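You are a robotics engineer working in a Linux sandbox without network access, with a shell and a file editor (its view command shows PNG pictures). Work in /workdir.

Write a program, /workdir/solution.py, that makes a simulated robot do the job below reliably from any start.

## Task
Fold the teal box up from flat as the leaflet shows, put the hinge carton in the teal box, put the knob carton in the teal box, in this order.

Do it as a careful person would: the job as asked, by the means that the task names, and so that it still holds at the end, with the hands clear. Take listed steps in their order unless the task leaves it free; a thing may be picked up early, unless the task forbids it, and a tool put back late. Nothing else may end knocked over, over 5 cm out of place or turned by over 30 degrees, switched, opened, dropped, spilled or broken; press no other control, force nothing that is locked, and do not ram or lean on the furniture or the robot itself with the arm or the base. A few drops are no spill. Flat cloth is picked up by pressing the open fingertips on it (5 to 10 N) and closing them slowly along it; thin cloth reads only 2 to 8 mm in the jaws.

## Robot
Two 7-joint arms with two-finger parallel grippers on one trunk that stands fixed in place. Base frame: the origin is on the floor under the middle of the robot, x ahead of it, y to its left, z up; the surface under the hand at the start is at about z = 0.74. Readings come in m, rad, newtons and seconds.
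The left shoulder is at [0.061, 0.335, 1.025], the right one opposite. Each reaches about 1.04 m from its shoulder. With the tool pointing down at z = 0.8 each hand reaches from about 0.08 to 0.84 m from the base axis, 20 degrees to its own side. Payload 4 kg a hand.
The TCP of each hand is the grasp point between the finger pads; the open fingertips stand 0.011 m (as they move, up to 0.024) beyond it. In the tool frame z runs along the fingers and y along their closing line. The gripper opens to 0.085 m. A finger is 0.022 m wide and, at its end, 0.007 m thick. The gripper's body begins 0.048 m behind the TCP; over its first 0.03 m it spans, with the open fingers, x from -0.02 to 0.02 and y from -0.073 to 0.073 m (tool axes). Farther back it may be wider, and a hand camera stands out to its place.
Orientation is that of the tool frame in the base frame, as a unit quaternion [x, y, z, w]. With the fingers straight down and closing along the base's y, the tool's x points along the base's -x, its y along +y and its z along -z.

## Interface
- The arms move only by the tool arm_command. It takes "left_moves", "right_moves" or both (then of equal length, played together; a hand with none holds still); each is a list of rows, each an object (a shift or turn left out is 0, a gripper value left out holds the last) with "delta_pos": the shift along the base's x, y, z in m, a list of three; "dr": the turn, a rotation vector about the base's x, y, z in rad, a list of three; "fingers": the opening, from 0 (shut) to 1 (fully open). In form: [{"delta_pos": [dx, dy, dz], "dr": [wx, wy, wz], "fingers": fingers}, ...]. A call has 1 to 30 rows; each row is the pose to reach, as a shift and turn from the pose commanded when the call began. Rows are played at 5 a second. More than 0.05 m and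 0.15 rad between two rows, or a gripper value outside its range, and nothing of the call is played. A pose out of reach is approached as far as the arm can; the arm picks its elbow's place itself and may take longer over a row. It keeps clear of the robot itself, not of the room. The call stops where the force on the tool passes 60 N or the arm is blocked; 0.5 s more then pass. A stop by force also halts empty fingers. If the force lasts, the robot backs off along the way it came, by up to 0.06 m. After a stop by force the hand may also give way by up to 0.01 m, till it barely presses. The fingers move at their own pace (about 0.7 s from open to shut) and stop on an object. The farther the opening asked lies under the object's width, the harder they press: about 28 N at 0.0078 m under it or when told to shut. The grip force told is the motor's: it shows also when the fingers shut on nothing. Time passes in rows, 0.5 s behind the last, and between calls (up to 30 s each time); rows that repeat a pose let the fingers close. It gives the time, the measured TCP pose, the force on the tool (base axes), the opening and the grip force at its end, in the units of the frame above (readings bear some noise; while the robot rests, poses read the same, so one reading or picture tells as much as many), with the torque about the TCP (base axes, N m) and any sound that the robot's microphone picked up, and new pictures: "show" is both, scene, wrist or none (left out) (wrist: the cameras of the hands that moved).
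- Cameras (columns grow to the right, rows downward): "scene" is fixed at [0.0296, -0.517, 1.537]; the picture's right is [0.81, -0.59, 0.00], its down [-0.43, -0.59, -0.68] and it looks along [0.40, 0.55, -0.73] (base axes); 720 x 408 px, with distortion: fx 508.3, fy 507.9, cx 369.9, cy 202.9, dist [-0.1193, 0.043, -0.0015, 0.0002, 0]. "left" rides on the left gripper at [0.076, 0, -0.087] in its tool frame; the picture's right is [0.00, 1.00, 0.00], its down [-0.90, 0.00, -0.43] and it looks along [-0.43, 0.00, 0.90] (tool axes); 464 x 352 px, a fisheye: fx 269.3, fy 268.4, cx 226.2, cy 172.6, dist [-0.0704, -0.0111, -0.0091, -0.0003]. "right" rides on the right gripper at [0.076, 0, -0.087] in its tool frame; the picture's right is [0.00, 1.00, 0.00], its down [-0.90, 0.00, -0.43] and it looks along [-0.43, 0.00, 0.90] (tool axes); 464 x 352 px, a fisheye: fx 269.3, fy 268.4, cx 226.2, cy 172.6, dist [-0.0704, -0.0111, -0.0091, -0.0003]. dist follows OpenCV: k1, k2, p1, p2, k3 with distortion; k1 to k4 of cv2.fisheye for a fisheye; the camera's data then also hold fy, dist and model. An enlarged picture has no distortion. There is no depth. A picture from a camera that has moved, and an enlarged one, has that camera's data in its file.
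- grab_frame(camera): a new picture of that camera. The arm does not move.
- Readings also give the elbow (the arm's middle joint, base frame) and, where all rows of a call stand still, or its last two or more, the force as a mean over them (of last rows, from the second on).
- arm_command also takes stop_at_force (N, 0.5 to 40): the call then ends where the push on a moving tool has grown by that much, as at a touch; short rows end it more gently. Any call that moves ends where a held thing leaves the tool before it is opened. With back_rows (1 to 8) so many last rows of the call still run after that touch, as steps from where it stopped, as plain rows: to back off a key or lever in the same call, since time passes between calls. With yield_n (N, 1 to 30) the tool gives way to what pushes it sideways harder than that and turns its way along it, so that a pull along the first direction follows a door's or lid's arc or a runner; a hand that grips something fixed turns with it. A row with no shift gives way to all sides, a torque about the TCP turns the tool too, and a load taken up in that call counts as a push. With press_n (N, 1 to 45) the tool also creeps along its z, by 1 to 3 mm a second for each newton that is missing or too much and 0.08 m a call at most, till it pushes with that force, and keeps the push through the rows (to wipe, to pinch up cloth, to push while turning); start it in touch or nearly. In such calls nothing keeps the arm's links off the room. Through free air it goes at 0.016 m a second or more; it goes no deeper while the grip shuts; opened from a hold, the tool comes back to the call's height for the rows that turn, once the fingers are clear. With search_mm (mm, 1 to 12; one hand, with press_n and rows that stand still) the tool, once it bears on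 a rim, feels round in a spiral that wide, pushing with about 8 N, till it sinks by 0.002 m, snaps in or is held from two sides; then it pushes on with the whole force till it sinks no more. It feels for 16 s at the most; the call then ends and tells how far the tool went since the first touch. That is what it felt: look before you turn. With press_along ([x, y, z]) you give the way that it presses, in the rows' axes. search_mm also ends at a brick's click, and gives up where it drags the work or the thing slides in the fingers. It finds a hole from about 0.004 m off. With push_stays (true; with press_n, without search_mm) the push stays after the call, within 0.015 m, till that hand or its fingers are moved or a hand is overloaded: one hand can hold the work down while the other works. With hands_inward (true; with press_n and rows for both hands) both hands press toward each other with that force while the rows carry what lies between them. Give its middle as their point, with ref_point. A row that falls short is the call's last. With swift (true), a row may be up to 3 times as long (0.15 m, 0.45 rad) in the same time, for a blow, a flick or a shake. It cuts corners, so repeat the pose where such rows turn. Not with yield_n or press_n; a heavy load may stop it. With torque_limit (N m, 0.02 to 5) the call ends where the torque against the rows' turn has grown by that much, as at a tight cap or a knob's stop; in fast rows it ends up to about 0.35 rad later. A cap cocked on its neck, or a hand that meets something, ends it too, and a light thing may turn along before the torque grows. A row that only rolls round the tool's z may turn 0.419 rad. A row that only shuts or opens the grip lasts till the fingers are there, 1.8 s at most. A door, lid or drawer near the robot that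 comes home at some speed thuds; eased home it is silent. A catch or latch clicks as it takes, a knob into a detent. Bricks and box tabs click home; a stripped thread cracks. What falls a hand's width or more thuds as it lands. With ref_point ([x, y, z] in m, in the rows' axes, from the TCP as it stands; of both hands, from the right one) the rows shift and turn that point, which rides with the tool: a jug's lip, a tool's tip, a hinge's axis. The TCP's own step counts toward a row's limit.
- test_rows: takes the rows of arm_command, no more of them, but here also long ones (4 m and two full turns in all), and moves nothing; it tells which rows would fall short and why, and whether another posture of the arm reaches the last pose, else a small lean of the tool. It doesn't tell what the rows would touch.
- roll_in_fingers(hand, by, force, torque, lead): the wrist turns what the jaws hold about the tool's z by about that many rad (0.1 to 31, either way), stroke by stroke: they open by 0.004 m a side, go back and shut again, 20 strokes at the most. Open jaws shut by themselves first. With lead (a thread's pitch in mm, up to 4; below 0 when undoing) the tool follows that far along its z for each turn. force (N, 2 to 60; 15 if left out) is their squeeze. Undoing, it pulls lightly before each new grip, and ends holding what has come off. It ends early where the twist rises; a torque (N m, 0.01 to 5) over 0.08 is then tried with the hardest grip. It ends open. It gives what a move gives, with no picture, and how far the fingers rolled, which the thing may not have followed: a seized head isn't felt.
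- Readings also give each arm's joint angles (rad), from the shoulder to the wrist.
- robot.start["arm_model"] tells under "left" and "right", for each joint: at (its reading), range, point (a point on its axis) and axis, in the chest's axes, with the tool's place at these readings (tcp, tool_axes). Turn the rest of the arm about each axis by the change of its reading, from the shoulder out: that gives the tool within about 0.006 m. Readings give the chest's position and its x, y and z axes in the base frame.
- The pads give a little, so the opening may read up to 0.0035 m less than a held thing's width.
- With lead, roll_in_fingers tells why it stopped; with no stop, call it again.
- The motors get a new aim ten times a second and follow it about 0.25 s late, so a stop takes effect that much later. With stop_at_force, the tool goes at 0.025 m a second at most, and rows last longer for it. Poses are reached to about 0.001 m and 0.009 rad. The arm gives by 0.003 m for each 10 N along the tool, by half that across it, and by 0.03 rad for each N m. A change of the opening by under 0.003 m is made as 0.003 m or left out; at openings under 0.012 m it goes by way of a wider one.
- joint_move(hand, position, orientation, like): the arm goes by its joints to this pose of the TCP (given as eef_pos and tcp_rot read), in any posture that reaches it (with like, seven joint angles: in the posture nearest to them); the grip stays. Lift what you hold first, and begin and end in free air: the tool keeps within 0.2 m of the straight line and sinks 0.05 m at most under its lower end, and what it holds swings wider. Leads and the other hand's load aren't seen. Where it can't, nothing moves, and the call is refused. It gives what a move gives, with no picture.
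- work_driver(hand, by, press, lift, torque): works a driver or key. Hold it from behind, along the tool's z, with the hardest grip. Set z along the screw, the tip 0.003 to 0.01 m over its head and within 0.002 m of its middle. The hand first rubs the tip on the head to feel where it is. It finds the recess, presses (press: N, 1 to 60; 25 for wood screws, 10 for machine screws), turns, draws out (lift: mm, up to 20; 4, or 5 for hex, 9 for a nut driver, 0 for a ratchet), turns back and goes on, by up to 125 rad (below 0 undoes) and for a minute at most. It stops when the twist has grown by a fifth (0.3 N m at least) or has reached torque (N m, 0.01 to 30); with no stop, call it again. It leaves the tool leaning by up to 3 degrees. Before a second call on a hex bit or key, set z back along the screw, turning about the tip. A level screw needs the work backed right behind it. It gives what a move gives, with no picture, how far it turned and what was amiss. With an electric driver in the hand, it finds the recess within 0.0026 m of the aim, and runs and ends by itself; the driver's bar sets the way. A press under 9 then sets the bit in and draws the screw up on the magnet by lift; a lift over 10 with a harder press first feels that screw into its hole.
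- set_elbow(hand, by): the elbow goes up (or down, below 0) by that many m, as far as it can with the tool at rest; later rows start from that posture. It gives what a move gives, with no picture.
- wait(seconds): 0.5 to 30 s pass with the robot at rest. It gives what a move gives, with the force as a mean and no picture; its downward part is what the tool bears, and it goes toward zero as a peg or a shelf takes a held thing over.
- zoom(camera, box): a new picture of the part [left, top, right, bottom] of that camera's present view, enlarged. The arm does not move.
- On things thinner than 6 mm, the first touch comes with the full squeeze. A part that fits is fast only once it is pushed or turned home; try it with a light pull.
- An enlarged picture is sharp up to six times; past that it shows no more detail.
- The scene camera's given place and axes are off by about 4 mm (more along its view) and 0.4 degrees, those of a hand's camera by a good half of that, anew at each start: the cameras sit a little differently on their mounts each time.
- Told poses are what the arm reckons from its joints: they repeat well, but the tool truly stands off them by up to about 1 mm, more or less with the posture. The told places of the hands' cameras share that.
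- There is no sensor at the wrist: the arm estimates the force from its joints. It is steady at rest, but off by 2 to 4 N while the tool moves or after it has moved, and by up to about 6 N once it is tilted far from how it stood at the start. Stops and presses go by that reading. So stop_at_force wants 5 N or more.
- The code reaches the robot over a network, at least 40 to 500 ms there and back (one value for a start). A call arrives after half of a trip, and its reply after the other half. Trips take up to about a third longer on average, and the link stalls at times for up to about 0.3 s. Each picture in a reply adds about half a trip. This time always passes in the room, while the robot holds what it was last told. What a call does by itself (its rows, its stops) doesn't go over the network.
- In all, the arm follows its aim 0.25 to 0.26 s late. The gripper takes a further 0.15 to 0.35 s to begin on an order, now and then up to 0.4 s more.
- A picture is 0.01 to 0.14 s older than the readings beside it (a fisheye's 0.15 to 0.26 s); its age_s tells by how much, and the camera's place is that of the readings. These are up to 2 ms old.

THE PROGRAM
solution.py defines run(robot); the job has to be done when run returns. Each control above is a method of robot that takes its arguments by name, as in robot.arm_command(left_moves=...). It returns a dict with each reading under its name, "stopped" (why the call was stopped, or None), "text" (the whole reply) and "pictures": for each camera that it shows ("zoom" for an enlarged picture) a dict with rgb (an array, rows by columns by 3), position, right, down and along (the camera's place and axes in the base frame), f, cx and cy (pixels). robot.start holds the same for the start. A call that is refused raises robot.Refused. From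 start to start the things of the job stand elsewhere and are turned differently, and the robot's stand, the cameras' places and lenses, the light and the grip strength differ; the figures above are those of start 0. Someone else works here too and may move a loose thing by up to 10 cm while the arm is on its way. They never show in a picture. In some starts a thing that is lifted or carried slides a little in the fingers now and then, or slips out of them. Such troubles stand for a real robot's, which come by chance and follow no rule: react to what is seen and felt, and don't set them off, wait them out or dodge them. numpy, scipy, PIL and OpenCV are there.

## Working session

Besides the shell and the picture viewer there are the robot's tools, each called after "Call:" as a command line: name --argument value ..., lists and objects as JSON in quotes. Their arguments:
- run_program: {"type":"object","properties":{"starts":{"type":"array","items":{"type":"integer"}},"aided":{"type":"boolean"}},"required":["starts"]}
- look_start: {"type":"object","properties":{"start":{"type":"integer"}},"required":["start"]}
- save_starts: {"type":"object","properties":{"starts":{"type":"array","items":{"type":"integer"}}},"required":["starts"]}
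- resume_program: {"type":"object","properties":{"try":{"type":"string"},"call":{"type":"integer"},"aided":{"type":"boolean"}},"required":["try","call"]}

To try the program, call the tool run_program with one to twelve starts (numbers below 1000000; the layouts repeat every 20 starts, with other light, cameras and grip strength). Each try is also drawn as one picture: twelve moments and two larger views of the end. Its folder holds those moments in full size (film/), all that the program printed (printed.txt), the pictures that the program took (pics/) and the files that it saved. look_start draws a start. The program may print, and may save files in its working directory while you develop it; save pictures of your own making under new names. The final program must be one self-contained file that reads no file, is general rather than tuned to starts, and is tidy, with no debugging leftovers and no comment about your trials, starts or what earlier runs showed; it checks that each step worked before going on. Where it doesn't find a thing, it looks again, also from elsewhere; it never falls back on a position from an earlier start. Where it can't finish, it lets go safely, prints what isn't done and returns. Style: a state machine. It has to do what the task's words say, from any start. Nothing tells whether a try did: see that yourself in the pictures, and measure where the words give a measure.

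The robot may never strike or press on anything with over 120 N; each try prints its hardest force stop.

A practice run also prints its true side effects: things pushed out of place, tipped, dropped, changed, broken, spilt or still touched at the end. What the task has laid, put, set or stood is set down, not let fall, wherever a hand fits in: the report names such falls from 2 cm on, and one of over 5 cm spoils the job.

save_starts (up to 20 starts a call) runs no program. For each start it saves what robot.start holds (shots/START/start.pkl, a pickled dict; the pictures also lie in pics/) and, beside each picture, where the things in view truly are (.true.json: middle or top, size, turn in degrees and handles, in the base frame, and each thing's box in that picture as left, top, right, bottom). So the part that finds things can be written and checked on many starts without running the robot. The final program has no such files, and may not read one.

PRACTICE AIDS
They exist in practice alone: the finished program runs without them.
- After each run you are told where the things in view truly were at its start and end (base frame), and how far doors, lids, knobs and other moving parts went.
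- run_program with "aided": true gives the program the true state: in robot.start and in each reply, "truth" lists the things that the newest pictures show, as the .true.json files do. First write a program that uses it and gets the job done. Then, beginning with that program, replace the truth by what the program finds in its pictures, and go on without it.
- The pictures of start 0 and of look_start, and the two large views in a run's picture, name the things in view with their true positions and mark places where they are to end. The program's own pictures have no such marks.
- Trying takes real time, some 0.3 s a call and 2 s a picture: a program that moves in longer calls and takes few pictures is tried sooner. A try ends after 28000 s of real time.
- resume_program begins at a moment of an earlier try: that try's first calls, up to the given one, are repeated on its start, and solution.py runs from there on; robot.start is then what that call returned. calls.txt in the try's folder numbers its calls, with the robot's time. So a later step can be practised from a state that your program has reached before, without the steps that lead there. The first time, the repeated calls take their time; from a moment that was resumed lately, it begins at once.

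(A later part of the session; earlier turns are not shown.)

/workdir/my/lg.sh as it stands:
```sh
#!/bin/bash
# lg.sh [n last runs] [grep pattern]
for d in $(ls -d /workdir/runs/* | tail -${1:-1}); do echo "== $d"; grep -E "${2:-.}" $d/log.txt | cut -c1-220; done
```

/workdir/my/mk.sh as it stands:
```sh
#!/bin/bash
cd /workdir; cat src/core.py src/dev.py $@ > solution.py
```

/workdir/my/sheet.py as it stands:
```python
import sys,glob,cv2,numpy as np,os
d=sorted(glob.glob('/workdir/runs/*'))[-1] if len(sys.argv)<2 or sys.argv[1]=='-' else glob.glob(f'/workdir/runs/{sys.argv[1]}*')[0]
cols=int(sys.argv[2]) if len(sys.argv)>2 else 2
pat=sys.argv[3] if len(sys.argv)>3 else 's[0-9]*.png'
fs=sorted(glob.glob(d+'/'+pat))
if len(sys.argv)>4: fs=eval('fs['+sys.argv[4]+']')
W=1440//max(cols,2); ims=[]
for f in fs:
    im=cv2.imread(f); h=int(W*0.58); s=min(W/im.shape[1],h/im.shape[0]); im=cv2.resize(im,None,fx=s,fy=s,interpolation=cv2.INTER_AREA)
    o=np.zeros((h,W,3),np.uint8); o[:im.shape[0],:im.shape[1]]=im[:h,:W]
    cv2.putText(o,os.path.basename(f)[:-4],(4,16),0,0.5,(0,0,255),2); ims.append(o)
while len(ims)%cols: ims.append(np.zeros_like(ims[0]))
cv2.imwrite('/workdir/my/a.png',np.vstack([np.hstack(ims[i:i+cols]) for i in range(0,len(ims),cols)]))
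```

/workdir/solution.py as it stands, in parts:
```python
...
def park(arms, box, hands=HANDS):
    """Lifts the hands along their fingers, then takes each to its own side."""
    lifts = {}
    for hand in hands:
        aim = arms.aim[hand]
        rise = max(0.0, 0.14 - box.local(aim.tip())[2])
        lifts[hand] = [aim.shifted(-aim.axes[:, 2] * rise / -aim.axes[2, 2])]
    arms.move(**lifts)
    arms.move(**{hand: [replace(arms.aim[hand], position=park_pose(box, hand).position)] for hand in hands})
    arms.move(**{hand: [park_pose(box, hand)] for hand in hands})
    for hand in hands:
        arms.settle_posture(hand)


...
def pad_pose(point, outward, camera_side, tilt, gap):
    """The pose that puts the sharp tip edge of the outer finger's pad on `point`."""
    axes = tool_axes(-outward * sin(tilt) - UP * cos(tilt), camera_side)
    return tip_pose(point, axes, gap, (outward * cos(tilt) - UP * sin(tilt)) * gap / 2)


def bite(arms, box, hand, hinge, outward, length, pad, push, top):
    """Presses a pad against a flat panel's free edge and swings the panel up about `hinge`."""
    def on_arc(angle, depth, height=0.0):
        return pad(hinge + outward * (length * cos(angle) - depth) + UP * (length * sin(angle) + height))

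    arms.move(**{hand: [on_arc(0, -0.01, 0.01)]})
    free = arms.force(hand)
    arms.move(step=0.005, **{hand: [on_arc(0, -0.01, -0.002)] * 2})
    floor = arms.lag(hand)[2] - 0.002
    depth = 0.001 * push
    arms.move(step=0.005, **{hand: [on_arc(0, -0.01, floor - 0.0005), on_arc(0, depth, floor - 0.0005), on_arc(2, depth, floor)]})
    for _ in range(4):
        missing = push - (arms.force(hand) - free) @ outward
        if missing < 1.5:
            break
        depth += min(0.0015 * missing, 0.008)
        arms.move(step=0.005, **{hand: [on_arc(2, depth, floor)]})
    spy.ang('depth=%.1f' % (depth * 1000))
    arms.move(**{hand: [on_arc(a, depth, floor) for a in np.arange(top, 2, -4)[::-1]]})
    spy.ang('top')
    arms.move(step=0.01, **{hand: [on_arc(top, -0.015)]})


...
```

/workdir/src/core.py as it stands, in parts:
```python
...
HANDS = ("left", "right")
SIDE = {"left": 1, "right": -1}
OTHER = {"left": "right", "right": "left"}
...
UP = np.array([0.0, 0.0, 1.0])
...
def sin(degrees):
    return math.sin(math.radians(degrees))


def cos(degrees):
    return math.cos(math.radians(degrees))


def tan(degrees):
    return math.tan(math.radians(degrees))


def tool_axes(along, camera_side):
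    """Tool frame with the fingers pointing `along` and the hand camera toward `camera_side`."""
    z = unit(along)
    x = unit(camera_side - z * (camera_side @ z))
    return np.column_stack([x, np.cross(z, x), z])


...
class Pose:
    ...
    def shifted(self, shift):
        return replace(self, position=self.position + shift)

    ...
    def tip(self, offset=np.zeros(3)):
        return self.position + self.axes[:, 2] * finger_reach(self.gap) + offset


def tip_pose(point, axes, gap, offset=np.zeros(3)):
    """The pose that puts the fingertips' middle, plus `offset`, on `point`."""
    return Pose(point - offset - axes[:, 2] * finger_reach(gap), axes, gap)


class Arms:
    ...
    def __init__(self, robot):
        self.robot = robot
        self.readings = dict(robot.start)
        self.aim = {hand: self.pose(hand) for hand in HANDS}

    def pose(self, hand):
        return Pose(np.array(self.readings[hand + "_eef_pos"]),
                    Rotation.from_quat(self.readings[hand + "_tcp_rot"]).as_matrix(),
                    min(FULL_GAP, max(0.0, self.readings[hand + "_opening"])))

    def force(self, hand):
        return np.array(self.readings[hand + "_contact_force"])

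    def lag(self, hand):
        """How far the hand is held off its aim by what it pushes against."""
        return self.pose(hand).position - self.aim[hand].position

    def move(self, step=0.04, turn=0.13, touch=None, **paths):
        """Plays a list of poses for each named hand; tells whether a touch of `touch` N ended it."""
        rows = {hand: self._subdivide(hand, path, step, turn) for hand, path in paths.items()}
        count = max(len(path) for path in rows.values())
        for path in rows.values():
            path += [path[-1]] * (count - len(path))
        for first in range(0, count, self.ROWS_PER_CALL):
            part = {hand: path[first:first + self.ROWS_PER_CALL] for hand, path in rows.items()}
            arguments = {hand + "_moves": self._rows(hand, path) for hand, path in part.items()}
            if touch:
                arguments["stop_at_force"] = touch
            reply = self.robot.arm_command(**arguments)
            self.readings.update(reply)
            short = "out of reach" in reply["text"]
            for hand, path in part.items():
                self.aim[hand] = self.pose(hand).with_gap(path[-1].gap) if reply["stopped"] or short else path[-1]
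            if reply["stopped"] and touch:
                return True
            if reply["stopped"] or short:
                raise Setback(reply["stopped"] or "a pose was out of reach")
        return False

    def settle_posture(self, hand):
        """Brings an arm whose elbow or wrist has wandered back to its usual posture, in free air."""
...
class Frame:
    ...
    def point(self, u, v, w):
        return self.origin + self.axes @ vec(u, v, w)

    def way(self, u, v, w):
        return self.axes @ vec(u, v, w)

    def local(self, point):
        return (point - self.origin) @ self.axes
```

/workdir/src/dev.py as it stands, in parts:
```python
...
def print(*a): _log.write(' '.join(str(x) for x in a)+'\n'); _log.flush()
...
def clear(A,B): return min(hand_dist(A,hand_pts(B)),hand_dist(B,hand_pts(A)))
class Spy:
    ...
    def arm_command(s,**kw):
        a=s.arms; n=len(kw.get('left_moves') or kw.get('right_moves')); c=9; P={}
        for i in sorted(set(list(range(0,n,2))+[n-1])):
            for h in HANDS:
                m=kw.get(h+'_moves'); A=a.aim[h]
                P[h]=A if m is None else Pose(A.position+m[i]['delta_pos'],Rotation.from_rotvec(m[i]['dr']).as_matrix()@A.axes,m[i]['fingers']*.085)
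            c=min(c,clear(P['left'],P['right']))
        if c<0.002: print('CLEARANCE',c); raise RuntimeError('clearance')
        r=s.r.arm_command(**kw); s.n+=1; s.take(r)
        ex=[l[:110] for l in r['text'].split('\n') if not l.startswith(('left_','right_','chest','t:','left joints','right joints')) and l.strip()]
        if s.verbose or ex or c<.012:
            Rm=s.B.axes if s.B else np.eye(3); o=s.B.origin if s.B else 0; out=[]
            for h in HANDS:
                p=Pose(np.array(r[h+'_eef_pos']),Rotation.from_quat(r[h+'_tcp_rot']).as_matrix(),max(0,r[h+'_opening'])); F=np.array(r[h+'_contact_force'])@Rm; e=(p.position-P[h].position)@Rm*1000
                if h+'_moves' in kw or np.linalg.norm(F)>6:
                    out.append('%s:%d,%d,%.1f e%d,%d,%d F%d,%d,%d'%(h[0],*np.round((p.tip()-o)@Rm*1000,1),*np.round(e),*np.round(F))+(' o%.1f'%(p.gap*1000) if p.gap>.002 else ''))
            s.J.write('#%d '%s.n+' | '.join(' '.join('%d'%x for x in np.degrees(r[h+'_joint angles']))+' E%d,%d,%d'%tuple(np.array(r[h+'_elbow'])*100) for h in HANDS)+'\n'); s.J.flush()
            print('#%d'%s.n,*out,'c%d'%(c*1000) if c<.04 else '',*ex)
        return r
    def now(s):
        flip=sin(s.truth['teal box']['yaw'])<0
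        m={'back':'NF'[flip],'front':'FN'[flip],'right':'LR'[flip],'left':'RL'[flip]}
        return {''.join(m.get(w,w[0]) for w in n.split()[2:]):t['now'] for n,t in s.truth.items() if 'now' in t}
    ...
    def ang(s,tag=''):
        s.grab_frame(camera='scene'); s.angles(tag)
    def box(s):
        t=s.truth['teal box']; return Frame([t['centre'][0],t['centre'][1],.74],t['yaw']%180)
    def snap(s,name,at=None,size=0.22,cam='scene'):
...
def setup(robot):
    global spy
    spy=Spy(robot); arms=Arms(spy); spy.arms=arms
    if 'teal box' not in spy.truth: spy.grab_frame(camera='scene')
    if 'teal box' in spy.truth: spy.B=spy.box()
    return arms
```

```bash
cd /workdir && python3 - <<'EOF'
s=open('src/core.py').read()
s=s.replace('''        self.aim = {hand: self.pose(hand) for hand in HANDS}
''','''        self.aim = {hand: self.pose(hand) for hand in HANDS}
        self.model = robot.start["arm_model"]
''').replace('''    def move(self''','''    def reach_margin(self, hand, pose):
        """How far the wrist stays from where the elbow would be fully bent or straight."""
        model = self.model[hand]
        shoulder, elbow, wrist = (np.array(model["point"][joint]) for joint in (1, 3, 5))
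        upper, fore = np.linalg.norm(elbow - shoulder), np.linalg.norm(wrist - elbow)
        bent = math.sqrt(upper ** 2 + fore ** 2 + 2 * upper * fore * math.cos(model["range"][3][1]))
        shoulder = self.readings["chest position"] + shoulder @ np.array(self.readings["chest axes"])
        span = np.linalg.norm(pose.position - pose.axes[:, 2] * np.linalg.norm(model["tcp"] - wrist) - shoulder)
        return min(span - bent, upper + fore - span)

    def move(self''')
open('src/core.py','w').write(s)
s=open('src/dev.py').read()
s=s.replace("    spy=Spy(robot); arms","    if 'arm_model' not in robot.start: robot.start['arm_model']=pickle.load(open('/workdir/shots/0/start.pkl','rb'))['arm_model']\n    spy=Spy(robot); arms")
open('src/dev.py','w').write(s)
EOF
cat > src/fold.py <<'EOF'


CARD = 0.003
HALF_WIDTH = 0.0665       # middle of the base to a long wall's crease
WALL = 0.0635             # crease to free edge of a long wall
HALF_LENGTH = 0.108
EAR_CREASE = 0.105
HINGE_HEIGHT = 0.0015
PARK_HEIGHT = 0.22


def upright_axes(box, hand, lean=0.0, tilt=0.0):
    """Jaws along the box, camera toward the robot; the hand leans to its own side and tilts toward +v."""
    return tool_axes(box.way(-SIDE[hand] * tan(lean), -tan(tilt), -1), box.way(0, 1, 0))


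def park_pose(box, hand, gap=0.0):
    return tip_pose(box.point(SIDE[hand] * 0.17, 0.0, PARK_HEIGHT), upright_axes(box, hand), gap)


def park(arms, box, hands=HANDS):
    """Lifts the hands along their fingers, then takes each to its own side."""
    lifts = {}
    for hand in hands:
        aim = arms.aim[hand]
        rise = max(0.0, 0.14 - box.local(aim.tip())[2])
        lifts[hand] = [aim.shifted(-aim.axes[:, 2] * rise / -aim.axes[2, 2])]
    arms.move(**lifts)
    arms.move(**{hand: [replace(arms.aim[hand], position=park_pose(box, hand).position)] for hand in hands})
    arms.move(**{hand: [park_pose(box, hand)] for hand in hands})
    for hand in hands:
        arms.settle_posture(hand)


def hold_pose(box, hand, u, v, lean, tilt=0.0):
    """Shut fingers standing on the base."""
    axes = upright_axes(box, hand, lean, tilt)
    heel = -0.005 * axes[:, 1] * np.sign(axes[2, 1]) - 0.008 * axes[:, 0] * np.clip(axes[2, 0] * 10, -1, 1)
    return tip_pose(box.point(u, v, CARD), axes, 0.0, heel)


def hold_down(arms, hand, contact, force):
    arms.move(**{hand: [contact.shifted(UP * 0.12), contact.shifted(UP * 0.01)]})
    arms.move(step=0.005, **{hand: [contact.shifted(-UP * force * 0.0005)] * 2})


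def best_hand(arms, plan):
    """The hand with more room to reach; `plan(hand)` gives its pose and that of the other hand."""
    def margin(hand):
        return min(arms.reach_margin(*pair) for pair in zip((hand, OTHER[hand]), plan(hand)))
    return max(HANDS, key=margin)


def pad_pose(point, outward, camera_side, tilt, gap):
    """The pose that puts the sharp tip edge of the outer finger's pad on `point`."""
    axes = tool_axes(-outward * sin(tilt) - UP * cos(tilt), camera_side)
    return tip_pose(point, axes, gap, (outward * cos(tilt) - UP * sin(tilt)) * gap / 2)


def bite(arms, hand, hinge, outward, length, pad, push, top):
    """Presses a pad against a flat panel's free edge and swings the panel up about `hinge`."""
    def on_arc(angle, depth, height=0.0):
        return pad(hinge + outward * (length * cos(angle) - depth) + UP * (length * sin(angle) + height))

    arms.move(**{hand: [on_arc(0, -0.008, 0.01)]})
    free = arms.force(hand)
    arms.move(step=0.005, **{hand: [on_arc(0, -0.008, -0.002)] * 2})
    floor = arms.lag(hand)[2] - 0.002
    depth = 0.001 * push
    arms.move(step=0.005, **{hand: [on_arc(0, -0.008, floor - 0.0005), on_arc(0, depth, floor - 0.0005), on_arc(2, depth, floor)]})
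    for _ in range(4):
        missing = push - (arms.force(hand) - free) @ outward
        if missing < 1.5:
            break
        depth += min(0.0015 * missing, 0.008)
        arms.move(step=0.005, **{hand: [on_arc(2, depth, floor)]})
    spy.ang('depth=%.1f' % (depth * 1000))
    arms.move(**{hand: [on_arc(a, depth, floor) for a in np.arange(top, 2, -4)[::-1]]})
    spy.ang('top')
    arms.move(step=0.01, **{hand: [on_arc(top, -0.015)]})


def start_long_wall(arms, box, side):
    outward = box.way(0, side, 0)
    hinge = box.point(0, side * HALF_WIDTH, 0)

    def pad(hand, point):
        return pad_pose(point, outward, box.way(-SIDE[hand], 0, 0), 6, 0.06)

    def plan(hand):
        return (pad(hand, hinge + outward * (WALL + 0.008)),
                hold_pose(box, OTHER[hand], -SIDE[hand] * 0.01, -side * 0.03, 20, -side * 25))

    hand = best_hand(arms, plan)
    holder = OTHER[hand]
    start, contact = plan(hand)
    print(hand, 'margins', arms.reach_margin(hand, start), arms.reach_margin(holder, contact))
    above = start.shifted(UP * 0.1)
    arms.move(**{hand: [replace(above, position=arms.aim[hand].position), above.shifted(box.way(SIDE[hand] * 0.08, 0, 0.05)), above]})
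    hold_down(arms, holder, contact, 38)
    arms.move(**{holder: [arms.aim[holder].shifted(outward * 0.005)]})
    bite(arms, hand, hinge, outward, WALL, lambda point: pad(hand, point), 18.0, 38)
    park(arms, box)


def push_long_wall(arms, box, side, top):
    def on_arc(hand, angle, radius=0.053):
        axes = upright_axes(box, hand, 10)
        corner = box.point(SIDE[hand] * 0.04, side * (HALF_WIDTH + radius * cos(angle)), HINGE_HEIGHT + radius * sin(angle))
        return tip_pose(corner, axes, 0.0, -side * axes[:, 0] * 0.011)

    def plan(hand):
        return on_arc(hand, 5, 0.07), hold_pose(box, OTHER[hand], -SIDE[hand] * 0.045, -side * 0.02, 18)

    hand = best_hand(arms, plan)
    start, contact = plan(hand)
    print(hand, 'margins', arms.reach_margin(hand, start), arms.reach_margin(OTHER[hand], contact))
    hold_down(arms, OTHER[hand], contact, 30)
    arms.move(**{hand: [start.shifted(UP * 0.1), start]})
    arms.move(**{hand: [on_arc(hand, a) for a in np.arange(top, 5, -6)[::-1]]})
    spy.ang('push')
    arms.move(**{hand: [on_arc(hand, a) for a in np.arange(60, top, 10)[::-1]]})
    park(arms, box)


def fold_ear(arms, box, hand, side, wall_angle, angles):
    own = SIDE[hand]
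    rise = box.way(0, side * cos(wall_angle), sin(wall_angle))
    inward = box.way(0, -side * sin(wall_angle), cos(wall_angle))
    along = box.way(own, 0, 0)
    hinge = box.point(own * EAR_CREASE, side * HALF_WIDTH, HINGE_HEIGHT) + rise * 0.025
    axes = upright_axes(box, hand)

    def on_arc(angle):
        face = inward * cos(angle) - along * sin(angle)
        return tip_pose(hinge + (along * cos(angle) + inward * sin(angle)) * 0.042 - face * 0.013, axes, 0.0)

    start = on_arc(-25)
    arms.move(**{hand: [start.shifted(UP * 0.1), start]})
    last = -25
    for angle in angles:
        arms.move(**{hand: [on_arc(a) for a in np.arange(angle, last, -10)[::-1]]})
        spy.ang('ear %d' % angle)
        last = angle
    arms.move(**{hand: [on_arc(a) for a in np.arange(60, last, 15)[::-1]]})
    arms.move(**{hand: [on_arc(60).shifted(along * 0.01), on_arc(60).shifted(along * 0.01 + UP * 0.08)]})
    spy.ang('back')
EOF
cat > my/e.py <<'EOF'
def run(robot):
    arms=setup(robot); box=spy.B; spy.verbose=False
    arms.move(**{h:[park_pose(box,h)] for h in HANDS})
    for side in (1,-1):
        start_long_wall(arms,box,side); spy.ang('parked'); box=spy.B=spy.box()
    for side in (-1,1):
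        push_long_wall(arms,box,side,140); spy.ang('parked'); box=spy.B=spy.box()
    spy.snap('walls'); print('MARK',spy.n); spy.verbose=True
    for hand in HANDS:
        hold_down(arms, OTHER[hand], hold_pose(box,OTHER[hand],-SIDE[hand]*0.045,0,15), 20)
        for side in (1,-1):
            fold_ear(arms,box,hand,side,spy.now()['Nw' if side>0 else 'Fw'],(45,90,130,160) if hand=='left' else (170,))
        park(arms,box); spy.snap('ears'); box=spy.B=spy.box()
    print('MARK',spy.n)
EOF
my/mk.sh src/fold.py my/e.py
```

```text
(no output)
```

Call:
run_program --starts '[13]' --aided true

```text
start 13: the program crashed; ended at 21 s after 9 calls; force stops 0; side effects: kit box is still touched; kit box back is still touched; picture: runs/020_start13/film.png
truly, at the start (base frame, m): teal box middle [0.391, 0.001, 0.741], turned 77.0 degrees; hinge carton middle [0.53, 0.279, 0.754], turned 161.0 degrees; teal box inside top [0.387, 0.002, 0.743], turned 77.0 degrees; knob carton middle [0.512, -0.33, 0.754], turned -22.0 degrees; teal box right inner wall middle [0.438, 0.205, 0.741], turned to 0.0 degrees (shut 90.0, open 0.0); teal box right wall top middle [0.43, 0.172, 0.741], turned to 0.0 degrees (shut 90.0, open 0.0); teal box left front ear middle [0.456, -0.152, 0.741], turned to 0.0 degrees (shut 90.0, open 0.0); teal box left wall top middle [0.352, -0.169, 0.741], turned to 0.0 degrees (shut 90.0, open 0.0); teal box left outer wall middle [0.36, -0.135, 0.741], turned to 0.0 degrees (shut 90.0, open 0.0); teal box left inner wall middle [0.345, -0.203, 0.741], turned to 0.0 degrees (shut 90.0, open 0.0); teal box right outer wall middle [0.423, 0.138, 0.741], turned to 0.0 degrees (shut 90.0, open 0.0); teal box right front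 ear middle [0.516, 0.111, 0.741], turned to 0.0 degrees (shut 90.0, open 0.0); teal box right back ear middle [0.327, 0.154, 0.741], turned to 0.0 degrees (shut 90.0, open 0.0); teal box front wall middle [0.487, -0.021, 0.741], turned to 0.0 degrees (shut 90.0, open 0.0); teal box left back ear middle [0.267, -0.108, 0.741], turned to 0.0 degrees (shut 90.0, open 0.0); leaflet middle [0.723, -0.162, 0.873], turned -87.0 degrees
truly, at the end (base frame, m): teal box middle [0.401, -0.001, 0.741], turned 77.0 degrees; hinge carton middle [0.53, 0.279, 0.754], turned 161.0 degrees; teal box inside top [0.397, 0.0, 0.743], turned 77.0 degrees; knob carton middle [0.512, -0.33, 0.754], turned -22.0 degrees; teal box back wall middle [0.305, 0.02, 0.742], turned to 1.5 degrees (shut 90.0, open 0.0); teal box front wall middle [0.497, -0.023, 0.742], turned to 0.0 degrees (shut 90.0, open 0.0); teal box right outer wall middle [0.432, 0.135, 0.742], turned to 0.1 degrees (shut 90.0, open 0.0); teal box right back ear middle [0.336, 0.152, 0.742], turned to 0.1 degrees (shut 90.0, open 0.0); teal box left back ear middle [0.277, -0.112, 0.742], turned to 0.0 degrees (shut 90.0, open 0.0); teal box right front ear middle [0.525, 0.109, 0.742], turned to 0.1 degrees (shut 90.0, open 0.0); teal box left outer wall middle [0.37, -0.138, 0.742], turned to 0.1 degrees (shut 90.0, open 0.0); teal box right wall top middle [0.44, 0.169, 0.742], turned to 0.0 degrees (shut 90.0, open 0.0); teal box left front ear middle [0.465, -0.154, 0.742], turned to 0.1 degrees (shut 90.0, open 0.0); teal box left wall top middle [0.362, -0.172, 0.742], turned to -0.0 degrees (shut 90.0, open 0.0); teal box right inner wall middle [0.447, 0.203, 0.742], turned to 0.0 degrees (shut 90.0, open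 0.0); teal box left inner wall middle [0.355, -0.205, 0.742], turned to 0.0 degrees (shut 90.0, open 0.0)
truly, parts that move: teal box right inner wall turns from 90 (shut) to 0 (open) degrees: 0 at the start, 0 to 0 on the way, 0 at the end; teal box right wall top turns from 90 (shut) to 0 (open) degrees: 0 at the start, 0 to 0 on the way, 0 at the end; teal box left front ear turns from 90 (shut) to 0 (open) degrees: 0 at the start, 0 to 0.1 on the way, 0.1 at the end; teal box left wall top turns from 90 (shut) to 0 (open) degrees: 0 at the start, 0 to 0 on the way, -0 at the end; teal box left outer wall turns from 90 (shut) to 0 (open) degrees: 0 at the start, 0 to 0.1 on the way, 0.1 at the end; teal box left inner wall turns from 90 (shut) to 0 (open) degrees: 0 at the start, 0 to 0 on the way, 0 at the end; teal box right outer wall turns from 90 (shut) to 0 (open) degrees: 0 at the start, 0 to 0.1 on the way, 0.1 at the end; teal box right front ear turns from 90 (shut) to 0 (open) degrees: 0 at the start, 0 to 0.1 on the way, 0.1 at the end
Traceback (most recent call last):
  File "solution.py", line 407, in run
    start_long_wall(arms,box,side); spy.ang('parked'); box=spy.B=spy.box()
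    ~~~~~~~~~~~~~~~^^^^^^^^^^^^^^^
  File "solution.py", line 357, in start_long_wall
    bite(arms, hand, hinge, outward, WALL, lambda point: pad(hand, point), 18.0, 38)
    ~~~~^^^^^^^^^^^^^^^^^^^^^^^^^^^^^^^^^^^^^^^^^^^^^^^^^^^^^^^^^^^^^^^^^^^^^^^^^^^^
  File "solution.py", line 331, in bite
    arms.move(step=0.005, **{hand: [on_arc(2, depth, floor)]})
    ~~~~~~~~~^^^^^^^^^^^^^^^^^^^^^^^^^^^^^^^^^^^^^^^^^^^^^^^^^
  File "solution.py", line 119, in move
    reply = self.robot.arm_command(**arguments)
  File "solution.py", line 215, in arm_command
    if c<0.002: print('CLEARANCE',c); raise RuntimeError('clearance')
                                      ^^^^^^^^^^^^^^^^^^^^^^^^^^^^^^^
RuntimeError: clearance
```

```bash
cd /workdir && my/lg.sh | sed -E 's/ [rl]:-?[0-9]{2},-?[0-9],[0-9.]* e[0-9,-]* F[0-9,-]*,[12][0-9]//' ; python3 my/sheet.py - 3
```

```text
== /workdir/runs/020_start13
right margins 0.1751403515027451 0.16297173479281046
#8 l:6,-26,6.4 e0,-8,18 F2,-4,33 r:0,92,5.5 e0,10,-1 F1,13,0 o63.2 c9
#9 l:5,-29,6.5 e0,-11,18 F2,-9,30 r:0,86,4.9 e0,10,-2 F0,15,1 o63.5 c3
CLEARANCE -6.49803222057474e-05Traceback (most recent call last):
  File "/workdir/my/sheet.py", line 13, in <module>
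    cv2.imwrite('/workdir/my/a.png',np.vstack([np.hstack(ims[i:i+cols]) for i in range(0,len(ims),cols)]))
                                    ~~~~~~~~~^^^^^^^^^^^^^^^^^^^^^^^^^^^^^^^^^^^^^^^^^^^^^^^^^^^^^^^^^^^^
    return _nx.concatenate(arrs, 0, dtype=dtype, casting=casting)
           ~~~~~~~~~~~~~~~^^^^^^^^^^^^^^^^^^^^^^^^^^^^^^^^^^^^^^^
ValueError: need at least one array to concatenate
```

```bash
cd /workdir && python3 - <<'EOF'
s=open('src/dev.py').read()
s=s.replace("c=min(c,clear(P['left'],P['right']))","c=min(c,clear(*[P[h].shifted(a.lag(h)) for h in HANDS]))")
open('src/dev.py','w').write(s)
s=open('src/fold.py').read()
s=s.replace('''        depth += min(0.0015 * missing, 0.008)
        arms.move(step=0.005, **{hand: [on_arc(2, depth, floor)]})''','''        extra = min(0.001 * missing, 0.005)
        depth += extra
        brace = arms.aim[OTHER[hand]].shifted((outward - UP * 0.3) * extra)
        arms.move(step=0.005, **{hand: [on_arc(2, depth, floor)], OTHER[hand]: [brace]})''').replace("-SIDE[hand] * 0.01, -side * 0.03, 20, -side * 25","-SIDE[hand] * 0.02, -side * 0.03, 22, -side * 25")
open('src/fold.py','w').write(s)
EOF
sed -i 's/; spy.verbose=False//; s/^    for side in (-1,1):/    spy.verbose=False\n&/' my/e.py; my/mk.sh src/fold.py my/e.py
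```

```text
(no output)
```

Call:
run_program --starts '[13]' --aided true

```text
start 13: the program ran to its end; ended at 199 s after 102 calls; force stops 0; side effects: none; picture: runs/021_start13/film.png
truly, at the start (base frame, m): teal box middle [0.391, 0.001, 0.741], turned 77.0 degrees; hinge carton middle [0.53, 0.279, 0.754], turned 161.0 degrees; teal box inside top [0.387, 0.002, 0.743], turned 77.0 degrees; knob carton middle [0.512, -0.33, 0.754], turned -22.0 degrees; teal box right inner wall middle [0.438, 0.205, 0.741], turned to 0.0 degrees (shut 90.0, open 0.0); teal box right wall top middle [0.43, 0.172, 0.741], turned to 0.0 degrees (shut 90.0, open 0.0); teal box left front ear middle [0.456, -0.152, 0.741], turned to 0.0 degrees (shut 90.0, open 0.0); teal box left wall top middle [0.352, -0.169, 0.741], turned to 0.0 degrees (shut 90.0, open 0.0); teal box left outer wall middle [0.36, -0.135, 0.741], turned to 0.0 degrees (shut 90.0, open 0.0); teal box left inner wall middle [0.345, -0.203, 0.741], turned to 0.0 degrees (shut 90.0, open 0.0); teal box right outer wall middle [0.423, 0.138, 0.741], turned to 0.0 degrees (shut 90.0, open 0.0); teal box right front ear middle [0.516, 0.111, 0.741], turned to 0.0 degrees (shut 90.0, open 0.0); teal box right back ear middle [0.327, 0.154, 0.741], turned to 0.0 degrees (shut 90.0, open 0.0); teal box front wall middle [0.487, -0.021, 0.741], turned to 0.0 degrees (shut 90.0, open 0.0); teal box left back ear middle [0.267, -0.108, 0.741], turned to 0.0 degrees (shut 90.0, open 0.0); leaflet middle [0.723, -0.162, 0.873], turned -87.0 degrees
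truly, at the end (base frame, m): teal box middle [0.411, 0.005, 0.741], turned 91.0 degrees; hinge carton middle [0.53, 0.279, 0.754], turned 161.0 degrees; teal box inside top [0.407, 0.004, 0.743], turned 91.0 degrees; knob carton middle [0.512, -0.33, 0.754], turned -22.0 degrees; teal box right front ear middle [0.461, 0.114, 0.781], turned to 82.4 degrees (shut 90.0, open 0.0); teal box right back ear middle [0.334, 0.112, 0.783], turned to 83.3 degrees (shut 90.0, open 0.0); teal box left back ear middle [0.321, -0.132, 0.758], turned to -1.6 degrees (shut 90.0, open 0.0); teal box right wall top middle [0.407, 0.179, 0.742], turned to -0.0 degrees (shut 90.0, open 0.0); teal box right outer wall middle [0.408, 0.144, 0.742], turned to 0.0 degrees (shut 90.0, open 0.0); teal box right inner wall middle [0.407, 0.214, 0.742], turned to -0.0 degrees (shut 90.0, open 0.0); teal box left wall top middle [0.414, -0.17, 0.741], turned to -0.0 degrees (shut 90.0, open 0.0); teal box left outer wall middle [0.413, -0.135, 0.741], turned to 0.0 degrees (shut 90.0, open 0.0); teal box left inner wall middle [0.414, -0.205, 0.742], turned to 0.0 degrees (shut 90.0, open 0.0); teal box left front ear middle [0.493, -0.129, 0.769], turned to -1.0 degrees (shut 90.0, open 0.0); teal box front wall middle [0.49, 0.006, 0.77], turned to 65.2 degrees (shut 90.0, open 0.0); teal box back wall middle [0.318, 0.003, 0.759], turned to 34.5 degrees (shut 90.0, open 0.0)
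truly, parts that move: teal box right inner wall turns from 90 (shut) to 0 (open) degrees: 0 at the start, 0 to 0 on the way, -0 at the end; teal box right wall top turns from 90 (shut) to 0 (open) degrees: 0 at the start, 0 to 0 on the way, -0 at the end; teal box left front ear turns from 90 (shut) to 0 (open) degrees: 0 at the start, -4.1 to 0 on the way, -1 at the end; teal box left wall top turns from 90 (shut) to 0 (open) degrees: 0 at the start, 0 to 0 on the way, -0 at the end; teal box left outer wall turns from 90 (shut) to 0 (open) degrees: 0 at the start, 0 to 0 on the way, 0 at the end; teal box left inner wall turns from 90 (shut) to 0 (open) degrees: 0 at the start, 0 to 0 on the way, 0 at the end; teal box right outer wall turns from 90 (shut) to 0 (open) degrees: 0 at the start, 0 to 0.1 on the way, 0 at the end; teal box right front ear turns from 90 (shut) to 0 (open) degrees: 0 at the start, -4.1 to 156.4 on the way, 82.4 at the end
```

```bash
cd /workdir && my/lg.sh | sed -E 's/ [rl]:-?[0-9]{2},-?[0-9],[0-9.]* e[0-9,-]* F[0-9,-]*,[12][0-9]//' ; python3 my/sheet.py - 3
```

```text
== /workdir/runs/021_start13
#1 l:170,0,219.7 e1,0,0 F-2,-1,1 r:-170,0,219.8 e0,0,0 F-1,0,0 
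right margins 0.1751403515027451 0.16914890272245064
#2 r:0,108,103.4 e0,0,0 F0,-1,1 o60.3 
#3 l:16,-21,17.2 e-1,1,-1 F-1,-3,0 c17
#4 l:16,-22,6.5 e0,0,18 F5,6,38 
#5 l:16,-22,6.4 e0,-4,18 F4,-1,37 
#6 l:16,-22,6.4 e0,-4,18 F4,-1,36 r:0,108,13.0 e0,1,0 F0,-1,0 o60.3 c34
#7 l:16,-22,6.4 e0,-4,18 F4,0,36 r:0,108,3.5 e0,1,2 F1,-2,6 o60.9 c37
#8 l:16,-24,6.3 e0,-6,18 F2,-2,33 r:0,93,4.8 e0,11,-2 F0,15,0 o63.5 c21
#9 l:16,-24,6.3 e0,-9,18 F1,-5,32 r:0,92,5.3 e0,12,-1 F0,17,0 o64.1 c28
  > depth=20.0 d0,-4,-0.0  Nw=2
#11 l:16,-25,6.3 e0,-9,18 F1,-5,32 r:0,76,45.2 e-1,9,2 F-1,13,6 o63.5 c18
  > top d0,-4,1.0  Nw=42
#13 l:16,-25,6.3 e0,-9,18 F1,-5,32 r:0,101,42.6 e0,0,0 F0,-2,1 o60.3 c22
#14 l:78,-85,140.7 e0,1,1 F-1,-2,-1 r:0,112,140.6 e0,1,1 F-1,-2,2 o60.3 
#15 l:162,9,223.3 e0,0,0 F-1,-3,1 r:-170,-2,225.6 e0,0,0 F1,-1,2 o60.3 
#16 l:169,0,220.5 e0,0,0 F-1,-2,1 r:-169,0,220.4 e0,0,0 F2,0,2 
  > parked d4,-2,1.0  Nw=18
left margins 0.13799826221687894 0.045847140935248
#18 l:0,-108,102.7 e-1,0,0 F-2,-2,-1 o60.0 
#19 r:-16,22,18.1 e0,0,0 F1,0,4 
#20 r:-16,22,6.6 e-1,0,18 F-9,3,43 
#21 r:-16,22,6.5 e-1,5,18 F-9,11,45 
#22 l:0,-107,13.5 e0,0,0 F-1,-1,1 o60.0 r:-16,22,6.5 e0,4,18 F-9,11,45 
#23 l:0,-107,3.5 e0,1,2 F-1,-2,6 o60.0 r:-16,22,6.5 e0,4,18 F-9,11,45 
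#24 l:0,-95,11.2 e1,-13,4 F-4,-21,1 o64.1 r:-16,22,6.5 e0,5,18 F-9,11,45 
  > depth=18.0 d0,0,-0.0  Fw=8 Nw=18
#26 l:0,-77,48.8 e1,-8,6 F-1,-13,4 o62.9 r:-16,22,6.5 e0,5,18 F-9,11,44 c37
  > top d1,0,-0.0  Fw=47 Nw=18
#28 l:0,-101,42.3 e0,1,0 F-2,-1,2 o60.0 r:-16,22,6.6 e0,5,18 F-8,11,45 
#29 l:0,-112,140.1 e0,0,0 F-1,-2,1 o60.0 r:-77,88,140.2 e0,0,0 F1,0,1 
#30 l:169,1,225.2 e0,-1,0 F-4,-1,0 o60.0 r:-162,-9,223.6 e0,0,0 F1,0,2 
#31 l:170,0,219.9 e0,0,0 F-2,-2,0 r:-170,0,220.1 e0,0,0 F0,-1,0 
#32 JM right [ 53.   9.  28. 110.  -5.  62. 145.] -> [  3.  11. -31. 108.   7.  63. 131.] 
  > parked d-3,1,-0.0  Fw=21 Nw=18
right margins 0.22986465665035327 0.15011475500912586
  > push d-1,0,-0.0  Fw=137 LFe=-4 Nw=18 RFe=-4
  > parked d1,0,-0.0  Fw=72 LFe=-1 Nw=18 RFe=-1
right margins 0.0810582189919663 0.1879091760996493
  > push d0,-3,1.0  Fw=72 LFe=-1 LNe=-2 Nw=136 RFe=-1 RNe=-2
  > parked d0,-2,1.0  Fw=72 LFe=-1 LNe=-1 Nw=71 RFe=-1 RNe=-1
  > walls d0,0,0.0  Fw=72 LFe=-1 LNe=-1 Nw=71 RFe=-1 RNe=-1
MARK 54
#55 r:-40,0,13.8 e0,1,0 F0,0,0 
#56 
#57 l:137,103,15.0 e0,1,-1 F-1,0,2 
#58 l:144,54,31.8 e0,-1,0 F-1,0,2 
  > ear 45 d0,-1,0.0  Fw=72 LFe=-1 LNe=38 Nw=90 RFe=-1 RNe=-1
#60 l:118,34,39.1 e0,0,1 F1,-3,0 
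  > ear 90 d0,-1,0.0  Fw=72 LFe=-1 LNe=93 Nw=87 RFe=-1 RNe=-1
#62 l:87,35,38.4 e0,0,0 F-1,-2,0 c27
  > ear 130 d0,-1,0.0  Fw=72 LFe=-1 LNe=130 Nw=71 RFe=-1 RNe=-1
#64 l:69,48,33.4 e0,-1,0 F-2,-4,1 c12
  > ear 160 d0,-1,0.0  Fw=72 LFe=-1 LNe=156 Nw=65 RFe=-1 RNe=-1
#66 l:137,45,35.0 e0,0,0 F-2,-2,1 c14
#67 l:147,45,115.5 e0,0,1 F-2,-2,0 
  > back d0,-1,0.0  Fw=72 LFe=-1 LNe=84 Nw=64 RFe=-1 RNe=-1
#69 l:137,-102,15.9 e0,0,0 F-2,-2,1 
#70 l:144,-55,31.5 e0,-1,0 F1,-4,0 
  > ear 45 d0,-1,0.0  Fw=90 LFe=38 LNe=84 Nw=64 RFe=-1 RNe=-1
#72 l:118,-34,38.6 e0,0,0 F-1,-3,0 
  > ear 90 d0,-1,0.0  Fw=89 LFe=91 LNe=84 Nw=64 RFe=-1 RNe=-1
#74 l:87,-35,38.0 e0,0,0 F-2,0,1 c27
  > ear 130 d0,-1,0.0  Fw=72 LFe=130 LNe=84 Nw=64 RFe=-1 RNe=-1
#76 l:69,-49,33.2 e-1,0,0 F0,-2,0 c11
  > ear 160 d0,-1,0.0  Fw=66 LFe=156 LNe=84 Nw=64 RFe=-1 RNe=-1
#78 l:137,-46,34.8 e0,0,0 F-2,0,0 c13
#79 l:147,-46,114.6 e0,0,0 F-4,-1,0 
  > back d0,-1,0.0  Fw=65 LFe=83 LNe=84 Nw=64 RFe=-1 RNe=-1
#81 l:147,-47,139.9 e0,-1,0 F-2,-1,1 r:-78,0,139.5 e0,-1,0 F0,0,0 
#82 l:169,0,220.6 e0,0,1 F-1,-3,0 r:-163,0,220.8 e0,0,0 F1,-2,0 
#83 l:169,0,220.1 e0,0,0 F-1,-2,0 r:-169,0,219.6 e0,0,0 F1,-2,0 
  > ears d0,0,0.0  Fw=65 LFe=83 LNe=84 Nw=64 RFe=-1 RNe=-1
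#85 l:40,0,14.4 e0,0,0 F-1,-2,2 
#86 
#87 r:-141,108,10.0 e-4,4,-1 F-5,5,2 
#88 r:-66,59,32.5 e0,0,0 F0,-2,1 c28
  > ear 170 d5,-17,12.0  Fw=65 LFe=82 LNe=83 Nw=34 RFe=-1 RNe=-2
#90 r:-137,50,37.0 e0,0,0 F0,-2,1 c22
#91 r:-147,50,117.1 e0,0,0 F0,0,-1 
  > back d5,-17,12.0  Fw=65 LFe=82 LNe=83 Nw=34 RFe=-1 RNe=-2
#93 r:-137,-103,12.0 e0,1,0 F0,-1,0 
#94 r:-65,-58,32.5 e1,0,0 F0,0,1 c10
  > ear 170 d5,-17,12.0  Fw=65 LFe=82 LNe=83 Nw=34 RFe=-1 RNe=-2
#96 r:-137,-49,36.7 e0,0,0 F0,0,1 c11
#97 r:-147,-50,117.4 e0,-1,1 F0,0,-1 
  > back d5,-17,12.0  Fw=65 LFe=82 LNe=83 Nw=34 RFe=-1 RNe=-2
#99 l:79,0,139.4 e0,0,-1 F0,-2,1 r:-147,-49,140.4 e0,0,0 F-1,1,-1 
#100 l:164,0,221.1 e1,0,0 F-3,-2,0 r:-169,0,219.8 e0,0,0 F-1,0,0 
#101 l:170,1,219.3 e0,1,-1 F-1,-3,0 r:-169,0,219.9 e0,0,0 F0,0,0 
  > ears d6,-16,12.0  Fw=65 LFe=82 LNe=83 Nw=34 RFe=-1 RNe=-2
MARK 102
```

```bash
cd /workdir
python3 - <<'EOF'
s=open('src/fold.py').read()
s=s.replace("    start = on_arc(-25)\n","    start = tip_pose(box.point(own * 0.145, side * (HALF_WIDTH + WALL * cos(wall_angle) + 0.022), 0.022), axes, 0.0)\n").replace("last = -25","last = -10")
open('src/fold.py','w').write(s)
EOF
cat > my/e.py <<'EOF'
def run(robot):
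    arms=setup(robot); box=spy.B
    hand='left'; own=1; outward=box.way(own,0,0)
    hold_down(arms, OTHER[hand], hold_pose(box,OTHER[hand],-SIDE[hand]*0.045,0,15), 30)
    pad=lambda p: pad_pose(p,outward,box.way(0,1,0),6,.06)
    hinge=box.point(own*HALF_LENGTH,0,0); L=.132
    def on_arc(angle, depth, height=0.0):
        return pad(hinge + outward * (L * cos(angle) - depth) + UP * (L * sin(angle) + height))
    arms.move(**{hand:[on_arc(0,-.008,.1),on_arc(0,-.008,.01)]})
    arms.move(step=0.005, **{hand: [on_arc(0, -0.008, -0.002)] * 2})
    floor = arms.lag(hand)[2] - 0.002; depth=.012
    arms.move(step=0.005, **{hand: [on_arc(0, -0.008, floor - 0.0005), on_arc(0, depth, floor - 0.0005), on_arc(1, depth, floor)]})
    last=1
    for top in (10,30,50,70,85):
        arms.move(**{hand: [on_arc(a, depth, floor) for a in np.arange(top, last, -4)[::-1]]}); last=top
        spy.snap('a%d'%top,box.point(.12,0,.06),.16)
    arms.move(step=0.01, **{hand: [on_arc(top, -0.015)]})
    spy.snap('rel',box.point(.12,0,.06),.16)
EOF
my/mk.sh src/fold.py my/e.py
cat > my/l2.sh <<'EOF'
#!/bin/bash
cd /workdir; my/lg.sh ${2:-1} | sed -E 's/ [rl]:-?[0-9]{2},-?[0-9],[0-9.]* e[0-9,-]* F[0-9,-]*,[123][0-9]( |$)/ /' ; python3 my/sheet.py - ${1:-3} 2>/dev/null
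EOF
chmod +x my/l2.sh
```

```text
(no output)
```

Call:
resume_program --try "021_start13" --call 84 --aided true

```text
start 13: the program ran to its end; ended at 190 s after 18 calls; force stops 0; side effects: kit box is still touched; picture: runs/022_start13/film.png
truly, at the start (base frame, m): teal box middle [0.391, 0.001, 0.741], turned 77.0 degrees; hinge carton middle [0.53, 0.279, 0.754], turned 161.0 degrees; teal box inside top [0.387, 0.002, 0.743], turned 77.0 degrees; knob carton middle [0.512, -0.33, 0.754], turned -22.0 degrees; teal box right inner wall middle [0.438, 0.205, 0.741], turned to 0.0 degrees (shut 90.0, open 0.0); teal box right wall top middle [0.43, 0.172, 0.741], turned to 0.0 degrees (shut 90.0, open 0.0); teal box left front ear middle [0.456, -0.152, 0.741], turned to 0.0 degrees (shut 90.0, open 0.0); teal box left wall top middle [0.352, -0.169, 0.741], turned to 0.0 degrees (shut 90.0, open 0.0); teal box left outer wall middle [0.36, -0.135, 0.741], turned to 0.0 degrees (shut 90.0, open 0.0); teal box left inner wall middle [0.345, -0.203, 0.741], turned to 0.0 degrees (shut 90.0, open 0.0); teal box right outer wall middle [0.423, 0.138, 0.741], turned to 0.0 degrees (shut 90.0, open 0.0); teal box right front ear middle [0.516, 0.111, 0.741], turned to 0.0 degrees (shut 90.0, open 0.0); teal box right back ear middle [0.327, 0.154, 0.741], turned to 0.0 degrees (shut 90.0, open 0.0); teal box front wall middle [0.487, -0.021, 0.741], turned to 0.0 degrees (shut 90.0, open 0.0); teal box left back ear middle [0.267, -0.108, 0.741], turned to 0.0 degrees (shut 90.0, open 0.0); leaflet middle [0.723, -0.162, 0.873], turned -87.0 degrees
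truly, at the end (base frame, m): teal box middle [0.395, 0.002, 0.741], turned 79.0 degrees; hinge carton middle [0.53, 0.279, 0.754], turned 161.0 degrees; teal box inside top [0.391, 0.003, 0.743], turned 79.0 degrees; knob carton middle [0.512, -0.33, 0.754], turned -22.0 degrees; teal box front wall middle [0.473, -0.013, 0.77], turned to 65.2 degrees (shut 90.0, open 0.0); teal box back wall middle [0.316, 0.018, 0.77], turned to 64.2 degrees (shut 90.0, open 0.0); teal box left outer wall middle [0.367, -0.135, 0.742], turned to 0.0 degrees (shut 90.0, open 0.0); teal box left front ear middle [0.446, -0.146, 0.769], turned to -1.0 degrees (shut 90.0, open 0.0); teal box left back ear middle [0.289, -0.114, 0.768], turned to -1.2 degrees (shut 90.0, open 0.0); teal box right back ear middle [0.364, 0.119, 0.782], turned to 83.5 degrees (shut 90.0, open 0.0); teal box right front ear middle [0.467, 0.099, 0.781], turned to 82.7 degrees (shut 90.0, open 0.0); teal box left wall top middle [0.36, -0.169, 0.742], turned to -0.0 degrees (shut 90.0, open 0.0); teal box right outer wall middle [0.422, 0.14, 0.742], turned to 0.2 degrees (shut 90.0, open 0.0); teal box left inner wall middle [0.353, -0.203, 0.742], turned to 0.0 degrees (shut 90.0, open 0.0); teal box right wall top middle [0.429, 0.174, 0.742], turned to 3.1 degrees (shut 90.0, open 0.0); teal box right inner wall middle [0.436, 0.207, 0.744], turned to 0.3 degrees (shut 90.0, open 0.0)
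truly, parts that move: teal box right inner wall turns from 90 (shut) to 0 (open) degrees: 0 at the start, 0 to 11.5 on the way, 0.3 at the end; teal box right wall top turns from 90 (shut) to 0 (open) degrees: 0 at the start, 0 to 11 on the way, 3.1 at the end; teal box left front ear turns from 90 (shut) to 0 (open) degrees: 0 at the start, -4.1 to 0 on the way, -1 at the end; teal box left wall top turns from 90 (shut) to 0 (open) degrees: 0 at the start, 0 to 0 on the way, -0 at the end; teal box left outer wall turns from 90 (shut) to 0 (open) degrees: 0 at the start, 0 to 0 on the way, 0 at the end; teal box left inner wall turns from 90 (shut) to 0 (open) degrees: 0 at the start, 0 to 0 on the way, 0 at the end; teal box right outer wall turns from 90 (shut) to 0 (open) degrees: 0 at the start, 0 to 0.2 on the way, 0.2 at the end; teal box right front ear turns from 90 (shut) to 0 (open) degrees: 0 at the start, -4.1 to 156.4 on the way, 82.7 at the end
```

```bash
cd /workdir && my/l2.sh
```

```text
== /workdir/runs/022_start13
#1 r:-40,0,14.5 e0,0,0 F0,0,1 
#2 
#3 l:218,0,13.0 e0,0,0 F-2,-3,0 o60.3 
#4 l:218,0,3.5 e0,0,2 F-1,-1,8 o61.2 
#5 l:207,0,6.6 e9,0,0 F11,-4,1 o63.2 
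#6 l:202,0,27.8 e6,0,1 F10,-2,2 o62.9 
  > a10 d0,0,0.0  Fw=65 LFe=83 LNe=84 Liw=12 Lwt=11 Nw=64 RFe=-1 RNe=-1
#9 l:180,0,68.9 e0,1,0 F-2,-2,1 o60.3 
  > a30 d0,0,0.0  Fw=65 LFe=83 LNe=84 Lwt=3 Nw=64 RFe=-1 RNe=-1
#11 l:151,0,104.6 e0,0,0 F0,-2,-2 o60.3 
  > a50 d0,0,0.0  Fw=65 LFe=83 LNe=84 Lwt=3 Nw=64 RFe=-1 RNe=-1
#13 l:112,0,127.3 e1,1,0 F-1,-3,0 o60.3 
  > a70 d0,0,0.0  Fw=65 LFe=83 LNe=84 Lwt=3 Nw=64 RFe=-1 RNe=-1
#15 l:78,0,134.5 e1,1,0 F0,-2,1 o60.3 
  > a85 d0,-1,0.0  Fw=65 LFe=83 LNe=84 Lwt=3 Nw=64 RFe=-1 RNe=-1
#17 l:105,0,134.3 e1,0,0 F-2,-1,2 o60.3 
  > rel d0,-1,0.0  Fw=65 LFe=83 LNe=84 Lwt=3 Nw=64 RFe=-1 RNe=-1
```

View /workdir/my/a.png

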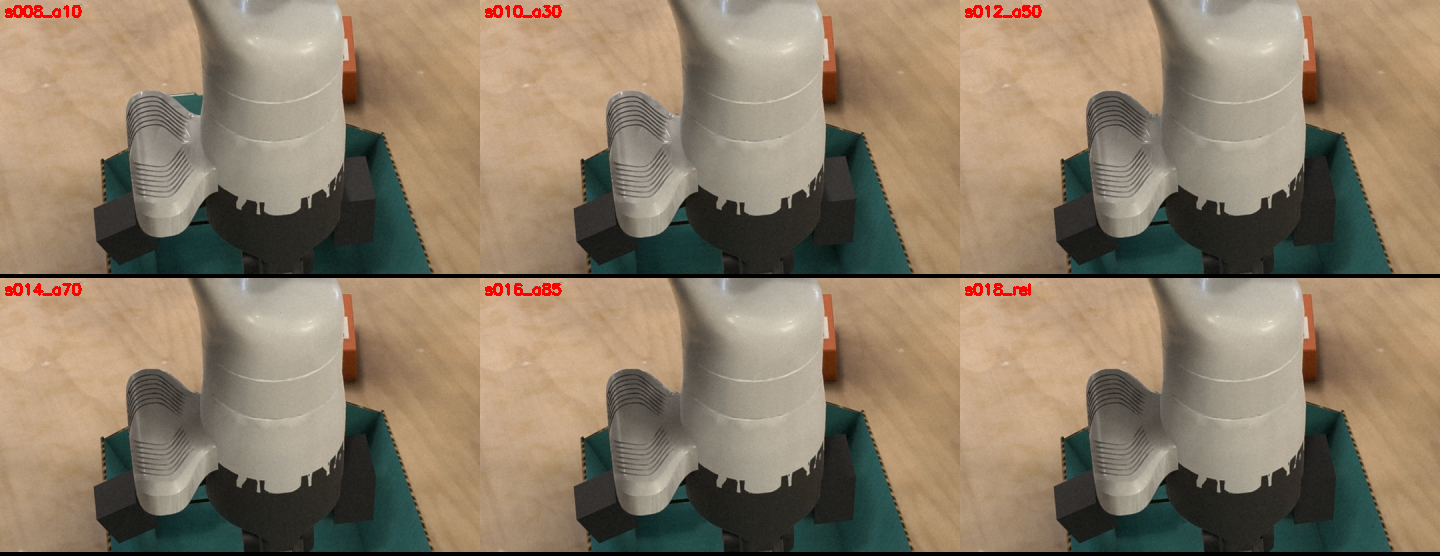

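```bash
cd /workdir && cat > my/e.py <<'EOF'
def run(robot):
    arms=setup(robot); box=spy.B
    hand='left'; own=1; outward=box.way(own,0,0)
    hold_down(arms, OTHER[hand], hold_pose(box,OTHER[hand],-SIDE[hand]*0.05,0,25), 30)
    pad=lambda p: pad_pose(p,outward,box.way(0,1,0),6,.06)
    arms.move(**{hand:[pad(box.point(.248,0,.1))]})
    bite(arms,hand,box.point(own*.175,0,0),outward,.065,pad,13,60)
    spy.snap('rel',cam='right'); print('MARK',spy.n)
    axes=upright_axes(box,hand)
    def P(u,w,gap=0.0): return tip_pose(box.point(own*u,0,w),axes,gap,-outward*(gap/2+.007))
    arms.move(**{hand:[P(.255,.06),P(.255,.006),P(.22,.006)]},step=.02); spy.ang('in')
    last=5
    for top in (20,40,60,75,90):
        arms.move(**{hand:[P(.108+.105*cos(a),.105*sin(a)) for a in np.arange(top,last,-5)[::-1]]}); last=top
        spy.snap('a%d'%top,cam='right')
    for top in (110,130,150,170):
        arms.move(**{hand:[P(.108+.04*cos(a*2-90)*1,.066+.04*sin(a*2-90)) for a in np.arange(top,last,-5)[::-1] if a<=135] or [P(.068,.066)]}); last=top
        spy.snap('b%d'%top,cam='right')
        if top>135: break
EOF
my/mk.sh src/fold.py my/e.py
```

```text
(no output)
```

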